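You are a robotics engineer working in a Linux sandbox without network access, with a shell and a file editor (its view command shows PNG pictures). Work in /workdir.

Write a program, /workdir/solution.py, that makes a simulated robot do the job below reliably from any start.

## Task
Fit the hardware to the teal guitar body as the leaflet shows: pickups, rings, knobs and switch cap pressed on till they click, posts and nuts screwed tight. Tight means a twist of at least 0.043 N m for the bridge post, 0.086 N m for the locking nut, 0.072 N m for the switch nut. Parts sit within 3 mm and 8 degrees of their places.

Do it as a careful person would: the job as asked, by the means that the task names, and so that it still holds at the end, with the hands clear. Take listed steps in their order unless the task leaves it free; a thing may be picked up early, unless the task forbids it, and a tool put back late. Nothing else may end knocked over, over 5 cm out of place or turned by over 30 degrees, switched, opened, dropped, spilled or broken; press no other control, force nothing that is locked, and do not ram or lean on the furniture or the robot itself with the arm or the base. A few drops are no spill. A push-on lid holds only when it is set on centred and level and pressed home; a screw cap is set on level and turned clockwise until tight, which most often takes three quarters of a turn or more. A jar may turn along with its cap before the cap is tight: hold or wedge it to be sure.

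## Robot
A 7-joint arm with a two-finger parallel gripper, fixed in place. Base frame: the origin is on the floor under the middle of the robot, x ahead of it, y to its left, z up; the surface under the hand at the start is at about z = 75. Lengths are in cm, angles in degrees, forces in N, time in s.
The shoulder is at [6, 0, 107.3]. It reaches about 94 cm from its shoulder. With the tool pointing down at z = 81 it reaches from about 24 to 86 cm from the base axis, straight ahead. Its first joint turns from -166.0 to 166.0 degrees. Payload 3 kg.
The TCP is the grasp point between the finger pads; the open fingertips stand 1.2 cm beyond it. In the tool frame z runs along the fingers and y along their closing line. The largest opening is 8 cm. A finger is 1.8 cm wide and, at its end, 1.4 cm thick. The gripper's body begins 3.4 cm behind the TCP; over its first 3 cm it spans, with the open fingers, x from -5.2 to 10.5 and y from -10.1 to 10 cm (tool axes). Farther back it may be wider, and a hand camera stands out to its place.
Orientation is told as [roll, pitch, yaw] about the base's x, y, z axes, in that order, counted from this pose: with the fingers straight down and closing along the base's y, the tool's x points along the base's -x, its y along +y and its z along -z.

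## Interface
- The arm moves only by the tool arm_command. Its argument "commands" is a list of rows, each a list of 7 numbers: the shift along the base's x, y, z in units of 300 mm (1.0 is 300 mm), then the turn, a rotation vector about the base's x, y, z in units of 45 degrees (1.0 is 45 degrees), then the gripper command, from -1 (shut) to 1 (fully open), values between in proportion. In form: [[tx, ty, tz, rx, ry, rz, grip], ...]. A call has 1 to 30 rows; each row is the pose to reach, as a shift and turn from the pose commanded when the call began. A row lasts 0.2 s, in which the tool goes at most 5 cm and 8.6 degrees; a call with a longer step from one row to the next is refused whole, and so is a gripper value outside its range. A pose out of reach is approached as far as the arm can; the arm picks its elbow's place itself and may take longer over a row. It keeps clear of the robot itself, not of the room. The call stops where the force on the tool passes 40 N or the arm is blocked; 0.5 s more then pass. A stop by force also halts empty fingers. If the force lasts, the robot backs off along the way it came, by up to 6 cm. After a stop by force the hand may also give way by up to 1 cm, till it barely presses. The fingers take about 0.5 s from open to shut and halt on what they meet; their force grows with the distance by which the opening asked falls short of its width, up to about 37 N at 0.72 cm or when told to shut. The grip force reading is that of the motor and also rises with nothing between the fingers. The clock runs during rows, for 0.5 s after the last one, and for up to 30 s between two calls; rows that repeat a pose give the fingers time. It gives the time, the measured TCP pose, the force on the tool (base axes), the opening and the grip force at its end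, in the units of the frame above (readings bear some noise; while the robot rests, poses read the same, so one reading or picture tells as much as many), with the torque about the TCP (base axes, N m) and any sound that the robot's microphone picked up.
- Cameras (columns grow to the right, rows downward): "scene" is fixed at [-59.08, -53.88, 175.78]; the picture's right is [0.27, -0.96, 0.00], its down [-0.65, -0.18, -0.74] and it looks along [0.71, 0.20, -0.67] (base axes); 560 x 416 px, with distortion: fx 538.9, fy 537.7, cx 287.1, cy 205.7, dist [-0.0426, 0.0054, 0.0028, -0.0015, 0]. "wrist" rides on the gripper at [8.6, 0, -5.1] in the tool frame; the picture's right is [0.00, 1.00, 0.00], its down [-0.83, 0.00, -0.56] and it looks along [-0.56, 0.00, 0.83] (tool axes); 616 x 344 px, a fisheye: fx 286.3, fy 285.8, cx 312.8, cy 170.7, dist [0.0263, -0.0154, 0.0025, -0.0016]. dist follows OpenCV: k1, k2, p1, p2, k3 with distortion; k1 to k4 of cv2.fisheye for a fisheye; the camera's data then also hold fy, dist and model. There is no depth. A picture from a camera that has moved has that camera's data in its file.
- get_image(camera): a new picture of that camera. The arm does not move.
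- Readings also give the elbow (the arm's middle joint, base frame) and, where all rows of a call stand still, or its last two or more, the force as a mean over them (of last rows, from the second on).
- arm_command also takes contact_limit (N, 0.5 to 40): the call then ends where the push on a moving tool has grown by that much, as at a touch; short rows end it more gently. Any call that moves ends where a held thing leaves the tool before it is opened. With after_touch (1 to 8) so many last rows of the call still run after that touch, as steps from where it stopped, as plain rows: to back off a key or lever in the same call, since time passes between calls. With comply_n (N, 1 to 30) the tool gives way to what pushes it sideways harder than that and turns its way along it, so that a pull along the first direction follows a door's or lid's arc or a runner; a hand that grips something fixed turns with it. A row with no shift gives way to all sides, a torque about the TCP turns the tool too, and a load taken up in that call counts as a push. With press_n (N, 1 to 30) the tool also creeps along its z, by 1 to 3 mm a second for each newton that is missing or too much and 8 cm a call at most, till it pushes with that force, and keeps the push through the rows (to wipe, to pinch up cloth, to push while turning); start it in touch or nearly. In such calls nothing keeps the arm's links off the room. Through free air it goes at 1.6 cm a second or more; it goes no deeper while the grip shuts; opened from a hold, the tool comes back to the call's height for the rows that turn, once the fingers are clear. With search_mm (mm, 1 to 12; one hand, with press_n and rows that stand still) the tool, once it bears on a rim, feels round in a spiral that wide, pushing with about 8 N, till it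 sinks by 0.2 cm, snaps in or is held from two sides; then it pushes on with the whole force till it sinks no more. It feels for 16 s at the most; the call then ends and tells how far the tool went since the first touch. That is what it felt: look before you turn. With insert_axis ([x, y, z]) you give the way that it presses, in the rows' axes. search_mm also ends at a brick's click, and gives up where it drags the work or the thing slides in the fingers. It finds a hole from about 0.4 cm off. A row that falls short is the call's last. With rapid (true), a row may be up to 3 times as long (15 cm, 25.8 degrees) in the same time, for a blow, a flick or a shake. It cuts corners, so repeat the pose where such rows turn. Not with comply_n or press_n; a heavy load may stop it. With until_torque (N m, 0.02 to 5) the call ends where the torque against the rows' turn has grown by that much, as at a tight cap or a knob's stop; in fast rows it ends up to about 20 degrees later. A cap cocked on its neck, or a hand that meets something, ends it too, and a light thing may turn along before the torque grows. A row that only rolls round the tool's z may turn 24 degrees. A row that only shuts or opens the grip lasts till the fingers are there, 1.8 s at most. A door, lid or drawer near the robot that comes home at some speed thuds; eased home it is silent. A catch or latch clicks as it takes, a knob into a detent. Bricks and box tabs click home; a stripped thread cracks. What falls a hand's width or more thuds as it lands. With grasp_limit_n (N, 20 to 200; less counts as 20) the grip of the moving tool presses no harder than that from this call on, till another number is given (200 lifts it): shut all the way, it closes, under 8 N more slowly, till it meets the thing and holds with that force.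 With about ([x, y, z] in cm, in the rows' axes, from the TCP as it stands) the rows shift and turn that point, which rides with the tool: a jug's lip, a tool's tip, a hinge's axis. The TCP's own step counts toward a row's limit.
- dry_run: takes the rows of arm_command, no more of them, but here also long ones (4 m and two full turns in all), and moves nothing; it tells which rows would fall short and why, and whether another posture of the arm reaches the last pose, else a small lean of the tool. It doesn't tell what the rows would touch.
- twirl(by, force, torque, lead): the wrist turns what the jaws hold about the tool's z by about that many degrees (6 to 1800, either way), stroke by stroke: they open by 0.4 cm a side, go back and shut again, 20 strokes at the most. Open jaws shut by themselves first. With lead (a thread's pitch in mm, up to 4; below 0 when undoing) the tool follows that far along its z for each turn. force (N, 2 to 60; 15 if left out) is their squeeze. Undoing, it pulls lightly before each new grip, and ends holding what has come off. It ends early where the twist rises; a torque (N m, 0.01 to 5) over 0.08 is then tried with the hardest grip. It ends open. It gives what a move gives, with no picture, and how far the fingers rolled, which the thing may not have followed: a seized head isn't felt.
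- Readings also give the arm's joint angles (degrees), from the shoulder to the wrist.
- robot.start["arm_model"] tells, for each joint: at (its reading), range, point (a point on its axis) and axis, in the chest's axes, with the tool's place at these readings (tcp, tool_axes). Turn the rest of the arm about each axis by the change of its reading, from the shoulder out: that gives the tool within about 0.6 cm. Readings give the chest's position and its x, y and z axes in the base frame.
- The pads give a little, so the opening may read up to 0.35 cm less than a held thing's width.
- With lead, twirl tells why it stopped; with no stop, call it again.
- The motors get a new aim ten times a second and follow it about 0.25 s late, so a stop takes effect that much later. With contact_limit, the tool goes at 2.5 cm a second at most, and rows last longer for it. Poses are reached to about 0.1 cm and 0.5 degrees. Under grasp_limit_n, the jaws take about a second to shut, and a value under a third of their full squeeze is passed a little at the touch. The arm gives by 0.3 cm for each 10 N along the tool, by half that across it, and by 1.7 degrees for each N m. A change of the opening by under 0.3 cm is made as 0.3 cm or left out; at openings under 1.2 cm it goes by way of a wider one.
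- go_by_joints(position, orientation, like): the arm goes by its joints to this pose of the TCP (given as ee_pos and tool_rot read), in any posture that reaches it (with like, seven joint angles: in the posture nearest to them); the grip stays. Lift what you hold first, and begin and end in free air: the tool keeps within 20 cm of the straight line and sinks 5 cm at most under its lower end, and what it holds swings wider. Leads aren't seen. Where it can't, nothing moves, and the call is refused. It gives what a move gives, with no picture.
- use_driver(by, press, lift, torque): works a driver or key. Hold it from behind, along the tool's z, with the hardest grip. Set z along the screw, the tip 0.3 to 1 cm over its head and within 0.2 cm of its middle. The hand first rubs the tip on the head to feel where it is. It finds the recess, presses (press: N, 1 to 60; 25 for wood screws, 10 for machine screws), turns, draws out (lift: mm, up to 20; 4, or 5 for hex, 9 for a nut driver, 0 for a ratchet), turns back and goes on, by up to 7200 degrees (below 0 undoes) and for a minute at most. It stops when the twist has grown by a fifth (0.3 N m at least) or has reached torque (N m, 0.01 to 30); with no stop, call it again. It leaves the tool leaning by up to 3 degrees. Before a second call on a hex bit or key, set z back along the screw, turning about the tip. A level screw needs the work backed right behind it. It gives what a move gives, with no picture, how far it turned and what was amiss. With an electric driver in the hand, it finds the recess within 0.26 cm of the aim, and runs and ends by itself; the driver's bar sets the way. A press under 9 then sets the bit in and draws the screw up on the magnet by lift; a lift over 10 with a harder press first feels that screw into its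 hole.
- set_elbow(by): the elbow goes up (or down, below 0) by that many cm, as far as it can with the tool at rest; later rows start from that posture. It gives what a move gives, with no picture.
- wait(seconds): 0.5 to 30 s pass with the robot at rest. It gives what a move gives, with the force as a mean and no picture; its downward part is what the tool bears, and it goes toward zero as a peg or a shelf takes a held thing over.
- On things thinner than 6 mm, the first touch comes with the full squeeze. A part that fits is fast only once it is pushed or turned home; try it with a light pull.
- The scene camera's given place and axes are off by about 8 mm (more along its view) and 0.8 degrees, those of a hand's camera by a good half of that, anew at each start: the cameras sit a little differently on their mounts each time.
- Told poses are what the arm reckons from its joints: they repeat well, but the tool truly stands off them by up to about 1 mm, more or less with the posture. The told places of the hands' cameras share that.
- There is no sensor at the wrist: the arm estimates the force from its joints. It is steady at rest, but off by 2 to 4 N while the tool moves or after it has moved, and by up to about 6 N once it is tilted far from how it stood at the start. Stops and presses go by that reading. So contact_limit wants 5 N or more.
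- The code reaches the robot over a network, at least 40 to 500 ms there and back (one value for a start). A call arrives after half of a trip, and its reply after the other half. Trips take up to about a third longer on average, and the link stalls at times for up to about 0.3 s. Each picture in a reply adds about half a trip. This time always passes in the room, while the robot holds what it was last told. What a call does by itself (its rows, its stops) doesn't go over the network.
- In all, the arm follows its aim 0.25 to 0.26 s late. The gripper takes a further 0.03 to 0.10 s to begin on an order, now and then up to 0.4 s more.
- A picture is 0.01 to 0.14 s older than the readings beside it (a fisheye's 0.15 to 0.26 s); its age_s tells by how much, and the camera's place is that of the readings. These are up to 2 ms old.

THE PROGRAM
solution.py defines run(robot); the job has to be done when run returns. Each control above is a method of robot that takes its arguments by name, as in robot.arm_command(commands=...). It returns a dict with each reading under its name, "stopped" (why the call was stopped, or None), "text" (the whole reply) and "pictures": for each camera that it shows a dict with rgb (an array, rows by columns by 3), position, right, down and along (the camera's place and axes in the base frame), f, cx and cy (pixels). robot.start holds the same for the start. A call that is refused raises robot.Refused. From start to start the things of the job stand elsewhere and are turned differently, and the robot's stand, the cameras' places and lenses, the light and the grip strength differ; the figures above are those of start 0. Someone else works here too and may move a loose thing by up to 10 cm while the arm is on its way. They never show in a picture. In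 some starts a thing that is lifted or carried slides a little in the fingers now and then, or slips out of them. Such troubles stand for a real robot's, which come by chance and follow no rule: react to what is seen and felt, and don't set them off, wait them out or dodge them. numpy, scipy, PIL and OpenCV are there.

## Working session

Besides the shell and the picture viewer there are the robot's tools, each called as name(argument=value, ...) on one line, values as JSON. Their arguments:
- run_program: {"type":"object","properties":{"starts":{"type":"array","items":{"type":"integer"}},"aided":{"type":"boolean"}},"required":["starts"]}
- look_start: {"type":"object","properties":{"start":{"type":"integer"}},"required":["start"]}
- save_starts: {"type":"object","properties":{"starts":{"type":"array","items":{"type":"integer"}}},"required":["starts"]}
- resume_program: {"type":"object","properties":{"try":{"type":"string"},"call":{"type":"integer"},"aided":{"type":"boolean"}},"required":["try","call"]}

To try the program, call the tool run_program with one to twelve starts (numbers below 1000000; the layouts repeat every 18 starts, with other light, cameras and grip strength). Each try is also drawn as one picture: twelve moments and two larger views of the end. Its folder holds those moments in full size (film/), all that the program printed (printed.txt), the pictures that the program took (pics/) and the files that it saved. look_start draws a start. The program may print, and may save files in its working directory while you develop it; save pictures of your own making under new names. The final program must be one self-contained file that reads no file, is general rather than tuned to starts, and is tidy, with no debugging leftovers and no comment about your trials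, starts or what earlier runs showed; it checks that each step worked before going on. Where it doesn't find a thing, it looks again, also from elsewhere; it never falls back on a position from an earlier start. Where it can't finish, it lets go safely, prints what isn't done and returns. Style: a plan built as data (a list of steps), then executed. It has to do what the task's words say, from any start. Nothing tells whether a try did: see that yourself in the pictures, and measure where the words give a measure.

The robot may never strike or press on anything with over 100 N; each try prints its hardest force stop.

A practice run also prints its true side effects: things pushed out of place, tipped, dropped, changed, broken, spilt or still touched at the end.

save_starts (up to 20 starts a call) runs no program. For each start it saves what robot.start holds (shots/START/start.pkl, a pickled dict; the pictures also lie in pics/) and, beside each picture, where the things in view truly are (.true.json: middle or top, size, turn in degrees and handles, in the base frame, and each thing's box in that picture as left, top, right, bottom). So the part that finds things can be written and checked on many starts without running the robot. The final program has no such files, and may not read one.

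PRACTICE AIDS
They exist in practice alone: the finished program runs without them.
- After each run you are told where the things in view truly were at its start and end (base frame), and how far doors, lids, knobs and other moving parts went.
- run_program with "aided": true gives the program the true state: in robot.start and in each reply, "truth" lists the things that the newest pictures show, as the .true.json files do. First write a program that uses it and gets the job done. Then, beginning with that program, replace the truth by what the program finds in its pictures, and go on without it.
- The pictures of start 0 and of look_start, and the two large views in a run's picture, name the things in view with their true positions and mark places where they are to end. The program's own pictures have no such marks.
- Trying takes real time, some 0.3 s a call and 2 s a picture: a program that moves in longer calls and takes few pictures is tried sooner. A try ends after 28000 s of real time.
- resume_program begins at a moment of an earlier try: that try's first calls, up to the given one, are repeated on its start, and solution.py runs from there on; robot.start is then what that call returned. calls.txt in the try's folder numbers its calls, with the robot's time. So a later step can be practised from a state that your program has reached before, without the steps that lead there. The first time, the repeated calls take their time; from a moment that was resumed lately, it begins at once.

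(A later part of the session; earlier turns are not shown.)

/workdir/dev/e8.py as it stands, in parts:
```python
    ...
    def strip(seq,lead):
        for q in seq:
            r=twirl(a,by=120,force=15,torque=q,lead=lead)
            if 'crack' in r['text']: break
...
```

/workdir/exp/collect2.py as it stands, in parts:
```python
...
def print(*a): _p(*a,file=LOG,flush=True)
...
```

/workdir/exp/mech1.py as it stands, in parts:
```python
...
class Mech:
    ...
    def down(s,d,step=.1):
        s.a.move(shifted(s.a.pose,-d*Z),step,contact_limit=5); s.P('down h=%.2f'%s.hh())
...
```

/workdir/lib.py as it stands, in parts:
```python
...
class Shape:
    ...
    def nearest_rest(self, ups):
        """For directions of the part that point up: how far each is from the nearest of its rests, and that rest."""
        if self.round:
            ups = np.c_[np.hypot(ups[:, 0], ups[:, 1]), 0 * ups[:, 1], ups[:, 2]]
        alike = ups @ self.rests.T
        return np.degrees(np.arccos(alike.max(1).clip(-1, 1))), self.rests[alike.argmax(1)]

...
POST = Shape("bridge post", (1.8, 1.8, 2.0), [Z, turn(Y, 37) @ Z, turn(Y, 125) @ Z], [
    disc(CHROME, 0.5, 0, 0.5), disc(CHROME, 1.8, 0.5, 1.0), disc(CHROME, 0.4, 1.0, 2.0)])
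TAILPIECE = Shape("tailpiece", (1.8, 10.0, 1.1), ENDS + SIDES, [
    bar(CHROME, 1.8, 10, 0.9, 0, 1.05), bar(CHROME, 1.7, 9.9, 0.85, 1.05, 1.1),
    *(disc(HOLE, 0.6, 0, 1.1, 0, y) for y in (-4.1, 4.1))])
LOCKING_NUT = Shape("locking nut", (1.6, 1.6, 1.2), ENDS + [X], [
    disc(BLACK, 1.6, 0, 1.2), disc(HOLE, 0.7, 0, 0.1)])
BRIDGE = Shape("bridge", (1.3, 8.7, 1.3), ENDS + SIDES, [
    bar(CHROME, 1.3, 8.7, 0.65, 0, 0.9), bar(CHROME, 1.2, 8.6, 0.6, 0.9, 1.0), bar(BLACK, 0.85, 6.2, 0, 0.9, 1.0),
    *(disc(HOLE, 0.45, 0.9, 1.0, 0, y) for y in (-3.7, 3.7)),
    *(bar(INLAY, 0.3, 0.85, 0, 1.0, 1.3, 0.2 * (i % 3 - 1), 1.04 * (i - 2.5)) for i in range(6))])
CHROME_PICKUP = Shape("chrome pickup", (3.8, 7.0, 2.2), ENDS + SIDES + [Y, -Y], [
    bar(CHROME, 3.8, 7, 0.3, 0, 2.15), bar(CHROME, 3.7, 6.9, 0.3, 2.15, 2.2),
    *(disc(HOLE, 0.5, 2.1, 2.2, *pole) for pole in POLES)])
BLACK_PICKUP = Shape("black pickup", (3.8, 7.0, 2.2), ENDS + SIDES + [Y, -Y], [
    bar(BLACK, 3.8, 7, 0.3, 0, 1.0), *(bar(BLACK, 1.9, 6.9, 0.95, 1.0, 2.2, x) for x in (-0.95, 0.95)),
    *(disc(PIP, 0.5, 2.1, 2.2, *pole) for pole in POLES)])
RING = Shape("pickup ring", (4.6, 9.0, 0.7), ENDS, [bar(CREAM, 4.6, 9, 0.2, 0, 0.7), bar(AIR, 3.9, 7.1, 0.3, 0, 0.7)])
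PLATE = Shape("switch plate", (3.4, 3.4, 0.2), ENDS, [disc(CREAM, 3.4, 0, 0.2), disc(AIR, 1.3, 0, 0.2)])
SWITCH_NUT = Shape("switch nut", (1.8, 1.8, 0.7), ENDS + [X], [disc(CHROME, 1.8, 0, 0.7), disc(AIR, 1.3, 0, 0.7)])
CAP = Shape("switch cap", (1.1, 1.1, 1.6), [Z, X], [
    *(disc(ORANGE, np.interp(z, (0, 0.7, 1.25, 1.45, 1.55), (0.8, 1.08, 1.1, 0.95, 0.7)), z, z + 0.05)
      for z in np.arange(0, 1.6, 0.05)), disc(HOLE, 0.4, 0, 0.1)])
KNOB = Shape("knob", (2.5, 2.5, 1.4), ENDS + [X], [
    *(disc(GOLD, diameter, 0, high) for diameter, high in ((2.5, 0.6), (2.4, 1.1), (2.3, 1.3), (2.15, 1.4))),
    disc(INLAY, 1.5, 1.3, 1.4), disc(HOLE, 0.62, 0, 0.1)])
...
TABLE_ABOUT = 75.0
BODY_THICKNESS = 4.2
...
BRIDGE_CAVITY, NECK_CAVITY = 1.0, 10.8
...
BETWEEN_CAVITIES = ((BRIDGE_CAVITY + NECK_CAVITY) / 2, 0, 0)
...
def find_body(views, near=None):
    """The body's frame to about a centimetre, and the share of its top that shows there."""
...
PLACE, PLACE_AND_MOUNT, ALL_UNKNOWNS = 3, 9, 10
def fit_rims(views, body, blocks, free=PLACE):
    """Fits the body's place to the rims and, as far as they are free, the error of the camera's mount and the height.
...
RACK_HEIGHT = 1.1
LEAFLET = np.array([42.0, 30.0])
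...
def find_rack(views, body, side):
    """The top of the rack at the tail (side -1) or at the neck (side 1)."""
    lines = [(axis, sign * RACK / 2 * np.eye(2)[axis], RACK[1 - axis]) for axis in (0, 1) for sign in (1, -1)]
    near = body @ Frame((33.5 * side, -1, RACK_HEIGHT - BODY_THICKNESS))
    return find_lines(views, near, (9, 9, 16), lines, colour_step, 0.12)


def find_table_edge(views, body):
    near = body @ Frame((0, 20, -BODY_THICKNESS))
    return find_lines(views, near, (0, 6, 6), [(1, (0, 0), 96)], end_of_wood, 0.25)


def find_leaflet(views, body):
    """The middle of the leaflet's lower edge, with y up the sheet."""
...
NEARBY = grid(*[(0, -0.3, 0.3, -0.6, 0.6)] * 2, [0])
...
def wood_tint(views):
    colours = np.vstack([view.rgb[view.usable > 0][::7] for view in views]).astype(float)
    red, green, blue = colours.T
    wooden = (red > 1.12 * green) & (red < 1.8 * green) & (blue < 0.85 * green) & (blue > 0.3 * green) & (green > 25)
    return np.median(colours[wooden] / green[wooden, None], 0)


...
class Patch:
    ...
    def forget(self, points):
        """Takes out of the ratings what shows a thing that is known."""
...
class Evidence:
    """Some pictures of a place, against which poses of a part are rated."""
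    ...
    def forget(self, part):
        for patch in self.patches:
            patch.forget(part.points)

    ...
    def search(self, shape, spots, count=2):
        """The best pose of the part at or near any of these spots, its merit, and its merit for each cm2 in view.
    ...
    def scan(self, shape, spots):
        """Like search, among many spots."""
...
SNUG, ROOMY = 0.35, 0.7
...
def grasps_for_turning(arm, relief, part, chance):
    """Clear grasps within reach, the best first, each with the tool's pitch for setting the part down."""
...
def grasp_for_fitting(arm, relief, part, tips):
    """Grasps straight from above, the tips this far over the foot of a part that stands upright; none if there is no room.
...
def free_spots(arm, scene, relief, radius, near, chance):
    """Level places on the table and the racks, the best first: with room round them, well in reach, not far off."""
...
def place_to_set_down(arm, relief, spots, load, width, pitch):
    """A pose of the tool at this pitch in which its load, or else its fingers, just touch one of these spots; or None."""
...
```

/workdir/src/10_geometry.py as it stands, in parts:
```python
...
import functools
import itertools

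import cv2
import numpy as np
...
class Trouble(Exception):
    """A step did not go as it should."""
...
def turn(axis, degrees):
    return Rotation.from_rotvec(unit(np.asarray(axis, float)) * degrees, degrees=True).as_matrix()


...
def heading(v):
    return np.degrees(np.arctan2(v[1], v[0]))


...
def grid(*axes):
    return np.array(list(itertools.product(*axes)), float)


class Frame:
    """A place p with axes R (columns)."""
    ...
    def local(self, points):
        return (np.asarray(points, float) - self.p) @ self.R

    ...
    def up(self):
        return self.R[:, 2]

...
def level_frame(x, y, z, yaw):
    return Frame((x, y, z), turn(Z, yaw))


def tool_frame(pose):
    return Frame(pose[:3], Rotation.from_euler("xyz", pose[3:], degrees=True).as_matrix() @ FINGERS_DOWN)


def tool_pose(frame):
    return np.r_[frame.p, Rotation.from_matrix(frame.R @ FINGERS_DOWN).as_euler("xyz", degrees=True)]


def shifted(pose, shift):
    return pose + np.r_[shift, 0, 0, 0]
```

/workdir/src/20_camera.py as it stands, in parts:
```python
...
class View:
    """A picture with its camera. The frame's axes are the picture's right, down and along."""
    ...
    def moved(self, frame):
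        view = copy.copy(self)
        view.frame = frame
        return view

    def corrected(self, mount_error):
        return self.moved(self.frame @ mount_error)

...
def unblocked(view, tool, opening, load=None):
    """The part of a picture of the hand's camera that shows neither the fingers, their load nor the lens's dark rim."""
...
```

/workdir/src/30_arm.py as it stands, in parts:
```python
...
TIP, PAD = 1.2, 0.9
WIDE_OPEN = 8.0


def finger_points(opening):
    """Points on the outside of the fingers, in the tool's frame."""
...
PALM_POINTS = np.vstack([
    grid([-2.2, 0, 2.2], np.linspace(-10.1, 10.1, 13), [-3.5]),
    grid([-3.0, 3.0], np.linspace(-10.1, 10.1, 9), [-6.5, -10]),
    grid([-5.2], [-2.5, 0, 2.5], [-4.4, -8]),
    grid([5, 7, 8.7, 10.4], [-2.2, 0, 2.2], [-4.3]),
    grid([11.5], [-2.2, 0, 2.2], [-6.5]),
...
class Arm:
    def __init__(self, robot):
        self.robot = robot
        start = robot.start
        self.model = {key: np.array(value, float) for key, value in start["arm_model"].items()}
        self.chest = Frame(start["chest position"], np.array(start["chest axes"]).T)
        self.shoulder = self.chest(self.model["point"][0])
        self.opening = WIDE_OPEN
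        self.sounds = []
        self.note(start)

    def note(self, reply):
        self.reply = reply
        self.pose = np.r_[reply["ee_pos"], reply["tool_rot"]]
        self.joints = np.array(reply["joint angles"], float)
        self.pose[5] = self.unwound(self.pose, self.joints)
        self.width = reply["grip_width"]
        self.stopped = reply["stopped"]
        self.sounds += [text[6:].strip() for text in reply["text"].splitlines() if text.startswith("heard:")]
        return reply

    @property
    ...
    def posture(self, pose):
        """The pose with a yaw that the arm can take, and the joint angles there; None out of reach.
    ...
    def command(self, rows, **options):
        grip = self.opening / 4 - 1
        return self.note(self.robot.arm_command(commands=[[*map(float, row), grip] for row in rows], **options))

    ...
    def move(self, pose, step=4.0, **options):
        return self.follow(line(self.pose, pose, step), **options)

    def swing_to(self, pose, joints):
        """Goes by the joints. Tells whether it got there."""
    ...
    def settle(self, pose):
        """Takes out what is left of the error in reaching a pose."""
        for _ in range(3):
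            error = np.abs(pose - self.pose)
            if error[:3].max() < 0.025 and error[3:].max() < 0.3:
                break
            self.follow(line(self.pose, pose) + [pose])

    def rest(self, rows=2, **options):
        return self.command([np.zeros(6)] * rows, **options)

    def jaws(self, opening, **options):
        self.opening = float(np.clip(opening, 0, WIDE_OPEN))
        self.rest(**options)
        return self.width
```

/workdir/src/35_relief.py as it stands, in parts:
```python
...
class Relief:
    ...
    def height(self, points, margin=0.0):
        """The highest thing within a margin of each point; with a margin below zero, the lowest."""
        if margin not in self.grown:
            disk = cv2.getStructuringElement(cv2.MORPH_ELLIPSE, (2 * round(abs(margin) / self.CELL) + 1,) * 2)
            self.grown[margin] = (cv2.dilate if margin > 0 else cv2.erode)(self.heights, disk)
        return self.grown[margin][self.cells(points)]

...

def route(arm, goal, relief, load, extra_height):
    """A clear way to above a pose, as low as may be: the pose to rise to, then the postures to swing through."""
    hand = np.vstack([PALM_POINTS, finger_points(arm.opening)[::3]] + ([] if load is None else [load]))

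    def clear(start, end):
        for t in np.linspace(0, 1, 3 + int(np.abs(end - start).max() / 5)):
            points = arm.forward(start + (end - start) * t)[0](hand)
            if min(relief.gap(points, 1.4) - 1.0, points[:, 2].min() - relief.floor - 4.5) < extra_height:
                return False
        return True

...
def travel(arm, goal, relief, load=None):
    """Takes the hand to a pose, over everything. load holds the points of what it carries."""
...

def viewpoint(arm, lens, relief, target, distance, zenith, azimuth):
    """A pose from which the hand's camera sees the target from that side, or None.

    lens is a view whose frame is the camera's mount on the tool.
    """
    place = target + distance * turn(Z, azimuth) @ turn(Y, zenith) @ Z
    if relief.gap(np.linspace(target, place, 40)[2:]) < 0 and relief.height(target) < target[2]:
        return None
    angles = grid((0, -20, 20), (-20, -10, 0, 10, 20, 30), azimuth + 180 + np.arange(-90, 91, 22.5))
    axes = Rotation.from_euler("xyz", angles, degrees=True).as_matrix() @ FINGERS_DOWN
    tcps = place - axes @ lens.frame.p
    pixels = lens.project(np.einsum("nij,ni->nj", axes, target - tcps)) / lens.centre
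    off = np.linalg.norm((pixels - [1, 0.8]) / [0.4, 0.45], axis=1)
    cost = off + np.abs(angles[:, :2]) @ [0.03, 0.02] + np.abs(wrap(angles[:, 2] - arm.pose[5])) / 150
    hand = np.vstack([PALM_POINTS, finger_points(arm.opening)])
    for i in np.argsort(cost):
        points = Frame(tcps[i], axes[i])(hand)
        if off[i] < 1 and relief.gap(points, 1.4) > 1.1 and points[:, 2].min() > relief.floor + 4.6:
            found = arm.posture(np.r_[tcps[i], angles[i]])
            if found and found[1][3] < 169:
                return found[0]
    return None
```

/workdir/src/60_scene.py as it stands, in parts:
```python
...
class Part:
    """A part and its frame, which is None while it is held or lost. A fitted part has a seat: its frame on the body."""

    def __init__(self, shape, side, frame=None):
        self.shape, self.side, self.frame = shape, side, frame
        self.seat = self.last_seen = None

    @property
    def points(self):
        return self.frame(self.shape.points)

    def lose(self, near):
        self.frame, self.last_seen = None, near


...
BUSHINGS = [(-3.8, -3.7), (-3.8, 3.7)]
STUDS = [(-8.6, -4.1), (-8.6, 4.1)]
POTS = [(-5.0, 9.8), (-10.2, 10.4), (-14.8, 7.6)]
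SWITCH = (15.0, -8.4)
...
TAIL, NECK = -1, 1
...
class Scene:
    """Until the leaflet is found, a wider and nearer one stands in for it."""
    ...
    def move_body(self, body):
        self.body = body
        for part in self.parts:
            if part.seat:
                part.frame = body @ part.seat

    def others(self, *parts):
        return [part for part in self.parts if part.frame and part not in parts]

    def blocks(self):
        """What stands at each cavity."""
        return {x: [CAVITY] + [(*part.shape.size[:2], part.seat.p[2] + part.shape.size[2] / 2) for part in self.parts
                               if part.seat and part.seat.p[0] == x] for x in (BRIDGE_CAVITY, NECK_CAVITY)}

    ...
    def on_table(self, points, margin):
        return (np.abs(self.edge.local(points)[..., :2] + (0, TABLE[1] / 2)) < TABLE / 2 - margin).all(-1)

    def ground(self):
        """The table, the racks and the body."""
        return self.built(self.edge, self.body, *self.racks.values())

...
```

```bash
cd /workdir; python3 - <<'E'
import re
def sub(f,a,b,n=1):
    s=open(f).read(); assert a in s,(f,a); open(f,'w').write(s.replace(a,b) if n==0 else s.replace(a,b,n))
f='src/30_arm.py'
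sub(f,'''        self.sounds += [text[6:].strip() for text in reply["text"].splitlines() if text.startswith("heard:")]
        return reply
''','''        self.clicked |= any(text.startswith("heard:") and "click" in text for text in reply["text"].splitlines())
        if self.stopped and any(words in self.stopped for words in MISHAPS):
            raise Trouble(self.stopped)
''')
sub(f,"        self.sounds = []\n","        self.clicked = False\n")
sub(f,"WIDE_OPEN = 8.0\n",'''WIDE_OPEN = 8.0
MISHAPS = ("left the tool", "passed its limit", "blocked", "hold nothing")
''')
sub(f,"        return self.note(self.robot.arm_command(","        self.note(self.robot.arm_command(")
sub(f,'''    def rest(self, rows=2, **options):
        return self.command([np.zeros(6)] * rows, **options)
''','''    def shift(self, shift, step=1.0, **options):
        return self.move(shifted(self.pose, shift), step, **options)

    def touch(self, depth):
        """Goes down by this much at most, till two touches agree. Tells whether it stands on something."""
        goal, last = shifted(self.pose, -depth * Z), np.inf
        for step in (0.16, 0.08, 0.08, 0.08, 0.08):
            if self.move(goal, step, contact_limit=5):
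                return False
            if last - self.pose[2] < 0.06:
                break
            last = self.pose[2]
        return True

    def rest(self, rows=2, **options):
        self.command([np.zeros(6)] * rows, **options)

    def twirl(self, **options):
        """Tells how far the fingers rolled."""
        self.note(self.robot.twirl(**options))
        self.opening = self.width
        return self.reply["fingers rolled"]
''')
f='src/35_relief.py'
sub(f,"finger_points(arm.opening)","finger_points(arm.width)",0)
sub(f,'''def viewpoint(arm, lens, relief, target, distance, zenith, azimuth):''','''def viewpoint(arm, lens, relief, load, target, distance, zenith, azimuth):''')
sub(f,'''    hand = np.vstack([PALM_POINTS, finger_points(arm.width)])
''','''    hand = outside_of_hand(arm, load)
''')
sub(f,'''    hand = np.vstack([PALM_POINTS, finger_points(arm.width)[::3]] + ([] if load is None else [load]))
''','''    hand = outside_of_hand(arm, load)
''')
sub(f,'''def route(arm''','''def outside_of_hand(arm, load):
    return np.vstack([PALM_POINTS, finger_points(arm.width)[::3]] + ([] if load is None else [load[::3]]))


def route(arm''')
f='src/10_geometry.py'
sub(f,"import itertools\n","import itertools\nfrom typing import NamedTuple\n")
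f='src/60_scene.py'
sub(f,'''        self.seat = self.last_seen = None
''','''        self.seat = self.last_seen = self.laid_along = None
''')
sub(f,'''        self.frame, self.last_seen = None, near''','''        self.frame, self.last_seen, self.laid_along = None, near, None''')
sub(f,'''    """A part and its frame, which is None while it is held or lost. A fitted part has a seat: its frame on the body."""''',
'''    """A part and its frame, which is None while it is held or lost.

    A fitted part has a seat: its frame on the body. laid_along is where its top pointed when the hand set it down.
    """''')
E
cat > src/75_eye.py <<'E'


# ---------------------------------------------------------------- looking

CALIBRATION_SIGHTS = [(16, 30, 10), (17, 0, 10), (22, 30, 90), (17, 0, 180), (16, 30, 180)]
SURVEY_SIGHTS = [(-7, -11, 0), (6, -11, -45), (8, 0, -90), (6, 11, 0), (-7, 11, 45), (-4, 0, 0)]
RACK_ABOUT = 34
BARE_SPOT = (5.9, 6.8)


def disc_of_spots(centre, radius, step):
    offsets = grid(*[np.arange(-radius, radius + step / 2, step)] * 2, [0])
    distances = np.linalg.norm(offsets, axis=1)
    return centre + offsets[np.argsort(distances)[:(distances <= radius).sum()]]


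class Eye:
    """Looks with the hand's camera and keeps the scene up to date."""

    def __init__(self, robot, arm):
        self.robot, self.arm = robot, arm
        wrist = View(robot.start["pictures"]["wrist"])
        self.lens, self.mount_error = wrist.moved(arm.tool.inverse @ wrist.frame), Frame()
        self.scene = Scene(self.spot_body())

    def picture(self, load=None):
        view = View(self.robot.get_image(camera="wrist")["pictures"]["wrist"])
        view.usable = unblocked(view, self.arm.tool, self.arm.width, load)
        return view.corrected(self.mount_error)

    def room_picture(self):
        return View(self.robot.get_image(camera="scene")["pictures"]["scene"])

    def look(self, sights, load=None):
        """Pictures for each (target, distance, zenith, azimuth) that the camera can get near to."""
        views, relief = [], self.scene.relief()
        for target, distance, zenith, azimuth in sights:
            for farther, aside in itertools.product((0, 4), (0, 30, -30, 60, -60)):
                pose = viewpoint(self.arm, self.lens, relief, load, target, distance + farther, zenith, azimuth + aside)
                if pose is not None:
                    travel(self.arm, pose, relief, load)
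                    if load is None and self.arm.opening < WIDE_OPEN:
                        self.arm.jaws(WIDE_OPEN)
                    views.append(self.picture(load))
                    break
        return views

    def spot_body(self):
        """The body's frame from afar. Where it does not show, the hand goes aside, high up, and both cameras look again."""
        views = [View(data) for data in self.robot.start["pictures"].values()]
        for bearing in (45, -45, 0):
            body, share = find_body(views)
            if share > 0.35:
                return body
            self.arm.swing_to(*self.arm.posture(np.r_[turn(Z, bearing) @ (48, 0, TABLE_ABOUT + 45), 0, 0, bearing]))
            views += [self.picture(), self.room_picture()]
        body, share = find_body(views)
        if share < 0.25:
            raise Trouble("the body is nowhere to be seen")
        return body

    def view_whole_body(self, load=None):
        body = self.scene.body
        views = self.look([(body.p, 32, 15, body.yaw + 90)], load)
        found, share = find_body(views + [self.room_picture()] * (not views), body)
        if share < 0.5:
            found = find_body(views + [self.room_picture()])[0]
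        self.scene.move_body(level_frame(*found.p[:2], body.p[2], found.yaw))
        return views

    def feel_top(self):
        """The height of the body's top, by a touch with the fingertips."""
        arm, body = self.arm, self.scene.body
        arm.jaws(0)
        for yaw in facing_yaws(arm, body, body((*BARE_SPOT, TIP)))[:1]:
            travel(arm, np.r_[body((*BARE_SPOT, TIP + 1.5)), 0, 0, yaw], self.scene.relief())
            if arm.touch(2.5):
                return arm.pose[2] - TIP
        raise Trouble("the body's top was not felt")

    def set_up(self):
        """Finds the body, checks the camera against it, and finds the racks, the leaflet and the parts."""
        scene = self.scene
        wide = self.view_whole_body()
        scene.guess_bench()
        close = self.look([(scene.body(BETWEEN_CAVITIES), distance, zenith, scene.body.yaw + azimuth)
                           for distance, zenith, azimuth in CALIBRATION_SIGHTS])
        scene.body, error, count = fit_rims(close, scene.body, scene.blocks(), ALL_UNKNOWNS)
        if count < 180:
            raise Trouble("the body's cavities did not show plainly")
        close, wide = self.correct_mount(error, close, wide)
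        scene.body = level_frame(*scene.body.p[:2], self.feel_top(), scene.body.yaw)
        surveys = {side: self.survey(scene.body((side * RACK_ABOUT, 0, 0))) for side in (NECK, TAIL)}
        wide += self.look([(scene.body((2, -22, 5)), 26, 50, scene.body.yaw + 90)])
        telling = [view for view in wide + surveys[NECK] + surveys[TAIL] if fit_rims([view], scene.body, scene.blocks())[2] > 50]
        scene.body, error, _ = fit_rims(close + telling, scene.body, scene.blocks(), PLACE_AND_MOUNT)
        wide, surveys[NECK], surveys[TAIL] = self.correct_mount(error, wide, surveys[NECK], surveys[TAIL])
        scene.tint = wood_tint(surveys[NECK] + surveys[TAIL])
        scene.edge = find_table_edge(wide + surveys[NECK] + surveys[TAIL], scene.body)[0]
        scene.sheet, scene.sheet_size = find_leaflet(wide + surveys[NECK] + surveys[TAIL], scene.body)[0], LEAFLET
        scene.racks = {side: find_rack(views, scene.body, side)[0] for side, views in surveys.items()}
        for side, views in surveys.items():
            self.take_stock(views, scene.racks[side].p, [part for part in scene.parts if part.side == side and not part.frame])

    def correct_mount(self, error, *batches):
        self.mount_error = self.mount_error @ error
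        return [[view.corrected(error) for view in views] for views in batches]

    def survey(self, centre):
        body = self.scene.body
        x, y, _ = body.local(centre)
        side = 1 if x > 0 else -1
        return self.look([(body((x + side * along, np.clip(y + across, -12, 17), 1 - BODY_THICKNESS)), 23, 18,
                           body.yaw + 90 + side * aside) for along, across, aside in SURVEY_SIGHTS])

    def take_stock(self, views, centre, missing):
        """Checks the loose parts that are known round a place, and looks there for those that are gone or missing."""
        scene = self.scene
        centre = np.r_[centre[:2], scene.table + RACK_HEIGHT + 0.3]
        known = [part for part in scene.others() if not part.seat and np.linalg.norm(part.frame.p - centre) < 17]
        evidence = Evidence(views, scene, centre, 24, 0.1, *known)
        spots = disc_of_spots(centre, 22, 0.5)
        spots = spots[scene.on_table(spots, 0) & (evidence.relief.height(spots) < scene.table + 7)]

        def accept(part, frame, merit, quality):
            if merit < 2.5 or quality < 0.22:
                return False
            part.frame = frame
            evidence.forget(part)
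            return True

        gone = [part for part in known if not accept(part, *evidence.search(part.shape, part.frame.p + NEARBY, 1))]
        for part in sorted(missing + gone, key=scene.parts.index):
            accept(part, *evidence.scan(part.shape, spots))

    def find_again(self, part):
        """Looks round where a part was last seen, then over both racks and the body."""
        scene = self.scene
        centres = [scene.racks[part.side].p, scene.body.p, scene.racks[-part.side].p]
        for centre in [part.last_seen] * (part.last_seen is not None) + centres:
            self.take_stock(self.survey(centre), centre, [part])
            if part.frame:
                return
        raise Trouble(f"the {part.shape.name} is nowhere to be seen")

    def look_closely(self, part):
        """A loose part's frame and how well it fits there. In doubt, or where it is not upright, it takes more pictures."""
        shape, centre, views = part.shape, part.frame.p, []
        for zenith, first in ((30, 90), (40, 30)):
            azimuths = heading(centre - self.arm.shoulder) + first + np.array([0, 120, 240])
            views += self.look([(centre, 15 if shape.radius < 3 else 17, zenith, azimuth) for azimuth in azimuths])
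            evidence = Evidence(views, self.scene, centre, shape.radius + 4, 0.05, part)
            frame, merit, quality = evidence.search(shape, centre + NEARBY)
            if quality < 0.55:
                found = evidence.scan(shape, disc_of_spots(centre, 3.3, 0.3))
                frame, merit, quality = found if found[1] > merit else (frame, merit, quality)
            centre = frame.p
            if quality < 0.2 or (quality > 0.55 and upright(shape, frame) and len(views) > 2):
                break
        return frame, quality

    def locate(self, part):
        """Finds out just how a loose part lies."""
        for least in (0.42, 0.38, 0.34, 0.3):
            if not part.frame:
                self.find_again(part)
            frame, quality = self.look_closely(part)
            if quality > least:
                swapped = part.laid_along is not None and abs(frame.up[2]) < 0.3 and frame.up @ part.laid_along < -0.7
                part.frame = frame @ Frame(R=turn(Y, 180)) if swapped and part.shape is not POST else frame
                return
            part.lose(part.frame.p)
        raise Trouble(f"the {part.shape.name} does not show plainly")

    def track_body(self, yaw, load):
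        """Finds the body anew from over its cavities, with the hand turned as it will be at work."""
        scene = self.scene
        for _ in range(3):
            pose = np.r_[scene.body(BETWEEN_CAVITIES) + turn(Z, yaw) @ (3.5, 0, 9), 0, 0, yaw]
            if self.arm.posture(pose):
                travel(self.arm, pose, scene.relief(), load)
                views = [self.picture(load)]
            else:
                views = self.look([(scene.body(BETWEEN_CAVITIES), 18, 20, yaw + 180)], load)
            body, _, count = fit_rims(views, scene.body, scene.blocks())
            if count > 35:
                return scene.move_body(body)
            self.view_whole_body(load)
        raise Trouble("the body's cavities did not show plainly")
E
cat > src/80_hand.py <<'E'


# ---------------------------------------------------------------- taking, moving and turning parts

class Hand:
    """hold is the frame of the held part in the tool's frame."""

    def __init__(self, arm, scene):
        self.arm, self.scene, self.chance = arm, scene, np.random.default_rng(0)
        self.part = self.hold = None

    @property
    def load(self):
        return self.hold(self.part.shape.points) if self.part else None

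    def go(self, pose):
        pose = travel(self.arm, pose, self.scene.relief(), self.load)
        self.arm.settle(pose)
        return pose

    def close_on(self, part, grasp):
        """Brings the fingers down round a part and shuts them. Tips that are to be next to the ground feel for it."""
        arm, tool = self.arm, grasp.tool
        arm.jaws(grasp.opening)
        tips = tool(finger_points(grasp.opening))
        above = self.go(tool_pose(Frame(tool.p + (part.points[:, 2].max() - tips[:, 2].min() + 1.2) * grasp.away, tool.R)))
        pose, gap = np.r_[tool.p, above[3:]], self.scene.ground().gap(tips)
        if arm.move(pose, 0.25, contact_limit=6) or arm.move(pose, 0.1, contact_limit=6):
            arm.settle(pose)
        if arm.pose[2] > pose[2] + 0.3:
            arm.move(above, 1.0)
            raise Trouble(f"the fingers met something on their way to the {part.shape.name}")
        if (gap < 0.2 or arm.stopped) and arm.touch(max(gap, 0) + 0.2):
            arm.shift(np.clip(gap, 0.05, 0.2) * Z)
        if not -0.45 < arm.jaws(0) - grasp.width < 0.25:
            arm.jaws(max(grasp.opening, arm.width + 0.6))
            arm.move(above, 1.0)
            raise Trouble(f"the {part.shape.name} was not between the fingers as expected")

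    def take(self, part, grasps):
        """Shuts the jaws on a part in each of the grasps, and lifts it in the last."""
        arm, relief = self.arm, self.scene.relief(part)
        for grasp in grasps:
            self.close_on(part, grasp)
        self.part, self.hold = part, arm.tool.inverse @ part.frame
        self.hold.p[1] = 0
        shift = way_from_under(relief, part)
        part.lose(part.frame.p)
        if shift.any():
            arm.shift(shift, 0.3, contact_limit=6)
        if not (arm.shift(1.5 * Z, 0.3, contact_limit=8) or arm.shift(1.5 * Z, 0.3, contact_limit=8)):
            raise Trouble(f"the {part.shape.name} does not come free")

    def release(self, opening):
        """Opens the jaws and takes the part to stay where they held it."""
        part, self.part = self.part, None
        part.frame = self.arm.tool @ self.hold
        self.arm.jaws(opening)

    def set_down(self, tool):
        arm, part, width = self.arm, self.part, self.arm.width
        self.go(tool_pose(Frame(tool.p + 1.2 * Z, tool.R)))
        if arm.touch(2.2) and arm.pose[2] > tool.p[2] + 0.8:
            raise Trouble(f"something is in the way where the {part.shape.name} is to lie")
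        self.release(width + 0.5)
        arm.jaws(width + 2 * ROOMY)
        part.laid_along = part.frame.up

    def lay_aside(self):
        """Sets the held part down at a free place, at a pitch near the present one."""
        arm, relief = self.arm, self.scene.relief()
        spots = free_spots(arm, self.scene, relief, self.part.shape.radius, arm.pose[:3], self.chance)
        pitch = np.degrees(np.arcsin(arm.tool.R[2, 0]))
        self.set_down(place_to_set_down(arm, relief, any_way_round(arm, spots, pitch), self.load, arm.width, pitch))

    def rearrange(self, part):
        """Brings a part a step nearer to standing upright in the open."""
        arm, scene, shape, relief = self.arm, self.scene, part.shape, self.scene.relief(part)
        lean, rest = shape.nearest_rest(part.frame.R[2:])
        toppling = shape.size[1] > 4 * shape.size[0] and rest[0, 2] < 0.5 and lean[0] < 5
        spots = free_spots(arm, scene, relief, 0.8 * shape.radius, part.frame.p, self.chance)
        for grasp, pitch in itertools.islice(grasps_for_turning(arm, relief, part, self.chance), 8):
            hold = grasp.tool.inverse @ part.frame
            under_side = -1 if hold.R[1, 2] > 0 else 1
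            places = along_rack_edges(arm, scene, relief, under_side, self.chance) if toppling else any_way_round(arm, spots, pitch)
            tool = place_to_set_down(arm, relief, places, hold(shape.points), grasp.width, pitch)
            if tool:
                self.take(part, [grasp])
                self.set_down(tool)
                if toppling:
                    self.topple(part, under_side * tool.R[:, 1])
                return
        self.drag(part, relief)

    def topple(self, part, outward):
        """Pushes a bar that lies between the fingers over the rack's edge, so that it comes to lie on its next side."""
        arm = self.arm
        arm.shift(0.1 * Z)
        arm.jaws(part.shape.size[0] + 4)
        arm.shift((2 + TOPPLE_MARGIN + 0.7) * outward, 0.15, contact_limit=8)
        part.frame = Frame(part.frame.p + (TOPPLE_MARGIN + 1) * outward - RACK_HEIGHT * Z, turn(np.cross(Z, outward), 90) @ part.frame.R)
        part.laid_along = None

    def drag(self, part, relief):
        """Slides a part that the jaws cannot get at into the open, with the fingertips on its top."""
        arm = self.arm
        pose, shift = way_to_drag(arm, self.scene, relief, part, self.chance)
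        arm.jaws(0)
        self.go(shifted(pose, 1.2 * Z))
        if arm.touch(1.9):
            arm.rest(press_n=6)
            arm.shift(shift, 0.25, press_n=6)
            part.frame, part.laid_along = Frame(part.frame.p + shift, part.frame.R), None

    def get_clear(self):
        """After trouble: a part that is still held is laid aside if it comes free, else left, and the hand rises."""
        arm = self.arm
        if self.part and arm.opening == 0 and arm.jaws(0) > 0.3 and arm.shift(2.5 * Z, 0.3, contact_limit=8):
            self.lay_aside()
        elif self.part:
            self.part.lose(arm.pose[:3])
            self.part = None
        arm.jaws(arm.width + 0.6)
        arm.shift(3 * Z, 0.5)
E
cat > src/85_fitting.py <<'E'


# ---------------------------------------------------------------- fitting a part

class Thread(NamedTuple):
    """lead is in mm for each turn, torque in N m."""
    lead: float
    torque: float


LAID, PRESSED = "laid", "pressed"


class Step(NamedTuple):
    """One part to fit at a place on the body.

    The heights are those of the part's foot over the body's top: where it bears on the rim of its mate, under which
    it has entered, and where it is home. tips is how far over the foot the fingertips hold it, and straddle the opening
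    with which they then feel its top.
    """
    shape: Shape
    place: tuple
    fastening: object
    rim: float
    entered: float
    home: float
    tips: float
    straddle: float = 0.0


class Fitter:
    def __init__(self, robot):
        self.arm = Arm(robot)
        self.eye = Eye(robot, self.arm)
        self.scene = self.eye.scene
        self.hand = Hand(self.arm, self.scene)

    def persist(self, action, tries):
        """Does something, and after trouble gets the hand clear and begins it anew."""
        for left in reversed(range(tries)):
            try:
                return action()
            except Trouble as trouble:
                print(f"  trouble: {trouble}")
                self.get_clear()
                if not left:
                    raise

    def get_clear(self):
        for _ in range(3):
            try:
                return self.hand.get_clear()
            except Trouble as trouble:
                print(f"  trouble: {trouble}")

    def fit(self, step):
        part = self.choose(step)
        self.hand.take(part, self.make_ready(part, step))
        self.arm.clicked = False
        self.enter(step)
        if step.fastening == PRESSED:
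            self.press_home()
        elif step.fastening != LAID:
            self.screw_home(step)
        self.hand.release(step.shape.size[0] + 0.5)
        self.check_top(step)
        part.seat = Frame((*step.place, step.home + step.shape.size[2] / 2))
        self.scene.move_body(self.scene.body)

    def choose(self, step):
        """Of like parts, one that was begun on, else one that is ready, else the topmost."""
        def merit(part):
            if not part.frame:
                return np.inf if part.last_seen is not None else -np.inf
            return 10 * len(self.fitting_grasps(part, step)) + part.frame.p[2]

        return max((part for part in self.scene.parts if part.shape is step.shape and not part.seat), key=merit)

    def fitting_grasps(self, part, step):
        return grasp_for_fitting(self.arm, self.scene.relief(part), part, step.tips)

    def make_ready(self, part, step):
        """Moves and turns a part till it can be taken from straight above, and gives those grasps."""
        for _ in range(9):
            self.eye.locate(part)
            grasps = self.fitting_grasps(part, step)
            if grasps:
                return grasps
            self.hand.rearrange(part)
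        raise Trouble(f"the {part.shape.name} would not stand upright")

    def foot(self):
        """The height of the held part's foot over the body's top."""
        return self.arm.tool(self.hand.hold.p)[2] - self.hand.part.shape.size[2] / 2 - self.scene.body.p[2]

    def over(self, place, height, yaw):
        """The tool's pose that has the held part's foot at this height over a place on the body."""
        tool = tool_frame([0, 0, 0, 0, 0, yaw])
        middle = self.scene.body((*place, height + self.hand.part.shape.size[2] / 2))
        return np.r_[middle - tool(self.hand.hold.p), 0, 0, yaw]

    def gauge(self, yaw):
        """Finds how deep the part sits in the jaws, by a touch of its foot on the body's top."""
        self.hand.go(self.over(BARE_SPOT, 1.0, yaw))
        if not self.arm.touch(1.6) or abs(self.foot()) > 0.5:
            raise Trouble("the part does not sit in the jaws as it should")
        self.hand.hold.p[2] += self.foot()

    def enter(self, step):
        """Lowers the held part onto its mate, and feels round for the way in where it bears on the rim."""
        arm, hand = self.arm, self.hand
        yaws = facing_yaws(arm, self.scene.body, self.scene.body((*step.place, step.home + 1.5)))
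        if not yaws:
            raise Trouble("the place is out of reach")
        for reach in (3, 5):
            self.eye.track_body(yaws[0], hand.load)
            if step.rim - step.entered < 0.3:
                self.gauge(yaws[0])
            hand.go(self.over(step.place, step.rim + 0.7, yaws[0]))
            arm.touch(self.foot() - step.home + 0.3)
            for _ in range(3):
                before = self.foot()
                if before < step.entered:
                    return
                arm.rest(3, press_n=5, search_mm=reach)
                arm.touch(self.foot() - step.home + 0.3)
                if self.foot() > max(before - 0.15, step.entered):
                    break
            arm.shift((step.rim + 0.7 - self.foot()) * Z, 0.3, contact_limit=8)
        raise Trouble(f"the {step.shape.name} did not go in")

    def press_home(self):
        for force in (12, 17, 21, 25, 29):
            if not self.arm.clicked:
                self.arm.rest(3, press_n=force, comply_n=2)

    def screw_home(self, step):
        for _ in range(5):
            self.arm.twirl(by=720, force=15, **step.fastening._asdict())
            if self.arm.stopped and "twist" in self.arm.stopped:
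                return
        raise Trouble(f"the {step.shape.name} did not get tight")

    def check_top(self, step):
        """Feels that the part's top is where it belongs. One that has not clicked yet is pressed with the fingertips."""
        arm = self.arm
        top = self.scene.body.p[2] + step.home + step.shape.size[2]
        arm.shift((top + TIP + 0.9 - arm.pose[2]) * Z, 0.5)
        arm.jaws(step.straddle)
        felt = arm.touch(1.3)
        if felt and step.fastening == PRESSED and arm.pose[2] - TIP < top + 0.5:
            self.press_home()
        off = arm.pose[2] - TIP - top
        arm.shift(2.5 * Z, 0.5)
        if not felt or abs(off) > 0.25 or (step.fastening == PRESSED and not arm.clicked):
            raise Trouble(f"the {step.shape.name} is not home")
E
cat > src/90_plan.py <<'E'


# ---------------------------------------------------------------- the plan

PLAN = [
    *(Step(POST, place, Thread(0.5, 0.085), rim=0.55, entered=0.45, home=0.08, tips=0.3) for place in BUSHINGS),
    Step(TAILPIECE, (STUDS[0][0], 0), LAID, rim=2.2, entered=0.8, home=0.33, tips=0.3),
    *(Step(LOCKING_NUT, place, Thread(0.9, 0.12), rim=2.2, entered=2.17, home=1.45, tips=0.3) for place in STUDS),
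    Step(BRIDGE, (BUSHINGS[0][0], 0), LAID, rim=2.1, entered=1.45, home=1.07, tips=0.25),
    Step(CHROME_PICKUP, (NECK_CAVITY, 0), PRESSED, rim=0.0, entered=-0.55, home=-1.0, tips=1.35),
    Step(BLACK_PICKUP, (BRIDGE_CAVITY, 0), PRESSED, rim=0.0, entered=-0.55, home=-1.0, tips=1.35),
    *(Step(RING, (x, 0), PRESSED, rim=1.2, entered=0.5, home=0.05, tips=0.25, straddle=4.2) for x in (NECK_CAVITY, BRIDGE_CAVITY)),
    Step(PLATE, SWITCH, LAID, rim=2.3, entered=0.5, home=0.0, tips=-0.15, straddle=1.9),
    Step(SWITCH_NUT, SWITCH, Thread(1.0, 0.11), rim=0.85, entered=0.8, home=0.2, tips=0.15, straddle=1.25),
    Step(CAP, SWITCH, PRESSED, rim=2.3, entered=2.05, home=1.4, tips=0.5),
    *(Step(KNOB, place, PRESSED, rim=1.15, entered=0.8, home=0.2, tips=0.35) for place in POTS),
]


def run(robot):
    to_do = list(PLAN)
    try:
        fitter = Fitter(robot)
        fitter.persist(fitter.eye.set_up, 3)
        while to_do:
            fitter.persist(functools.partial(fitter.fit, to_do[0]), 7)
            print(f"fitted: {to_do.pop(0).shape.name}")
        fitter.arm.shift(12 * Z, 3.0)
    except Trouble as trouble:
        print(f"Stopped, since {trouble}. Not done: {', '.join(step.shape.name for step in to_do) or 'nothing'}.")
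E
```

```text
(no output)
```

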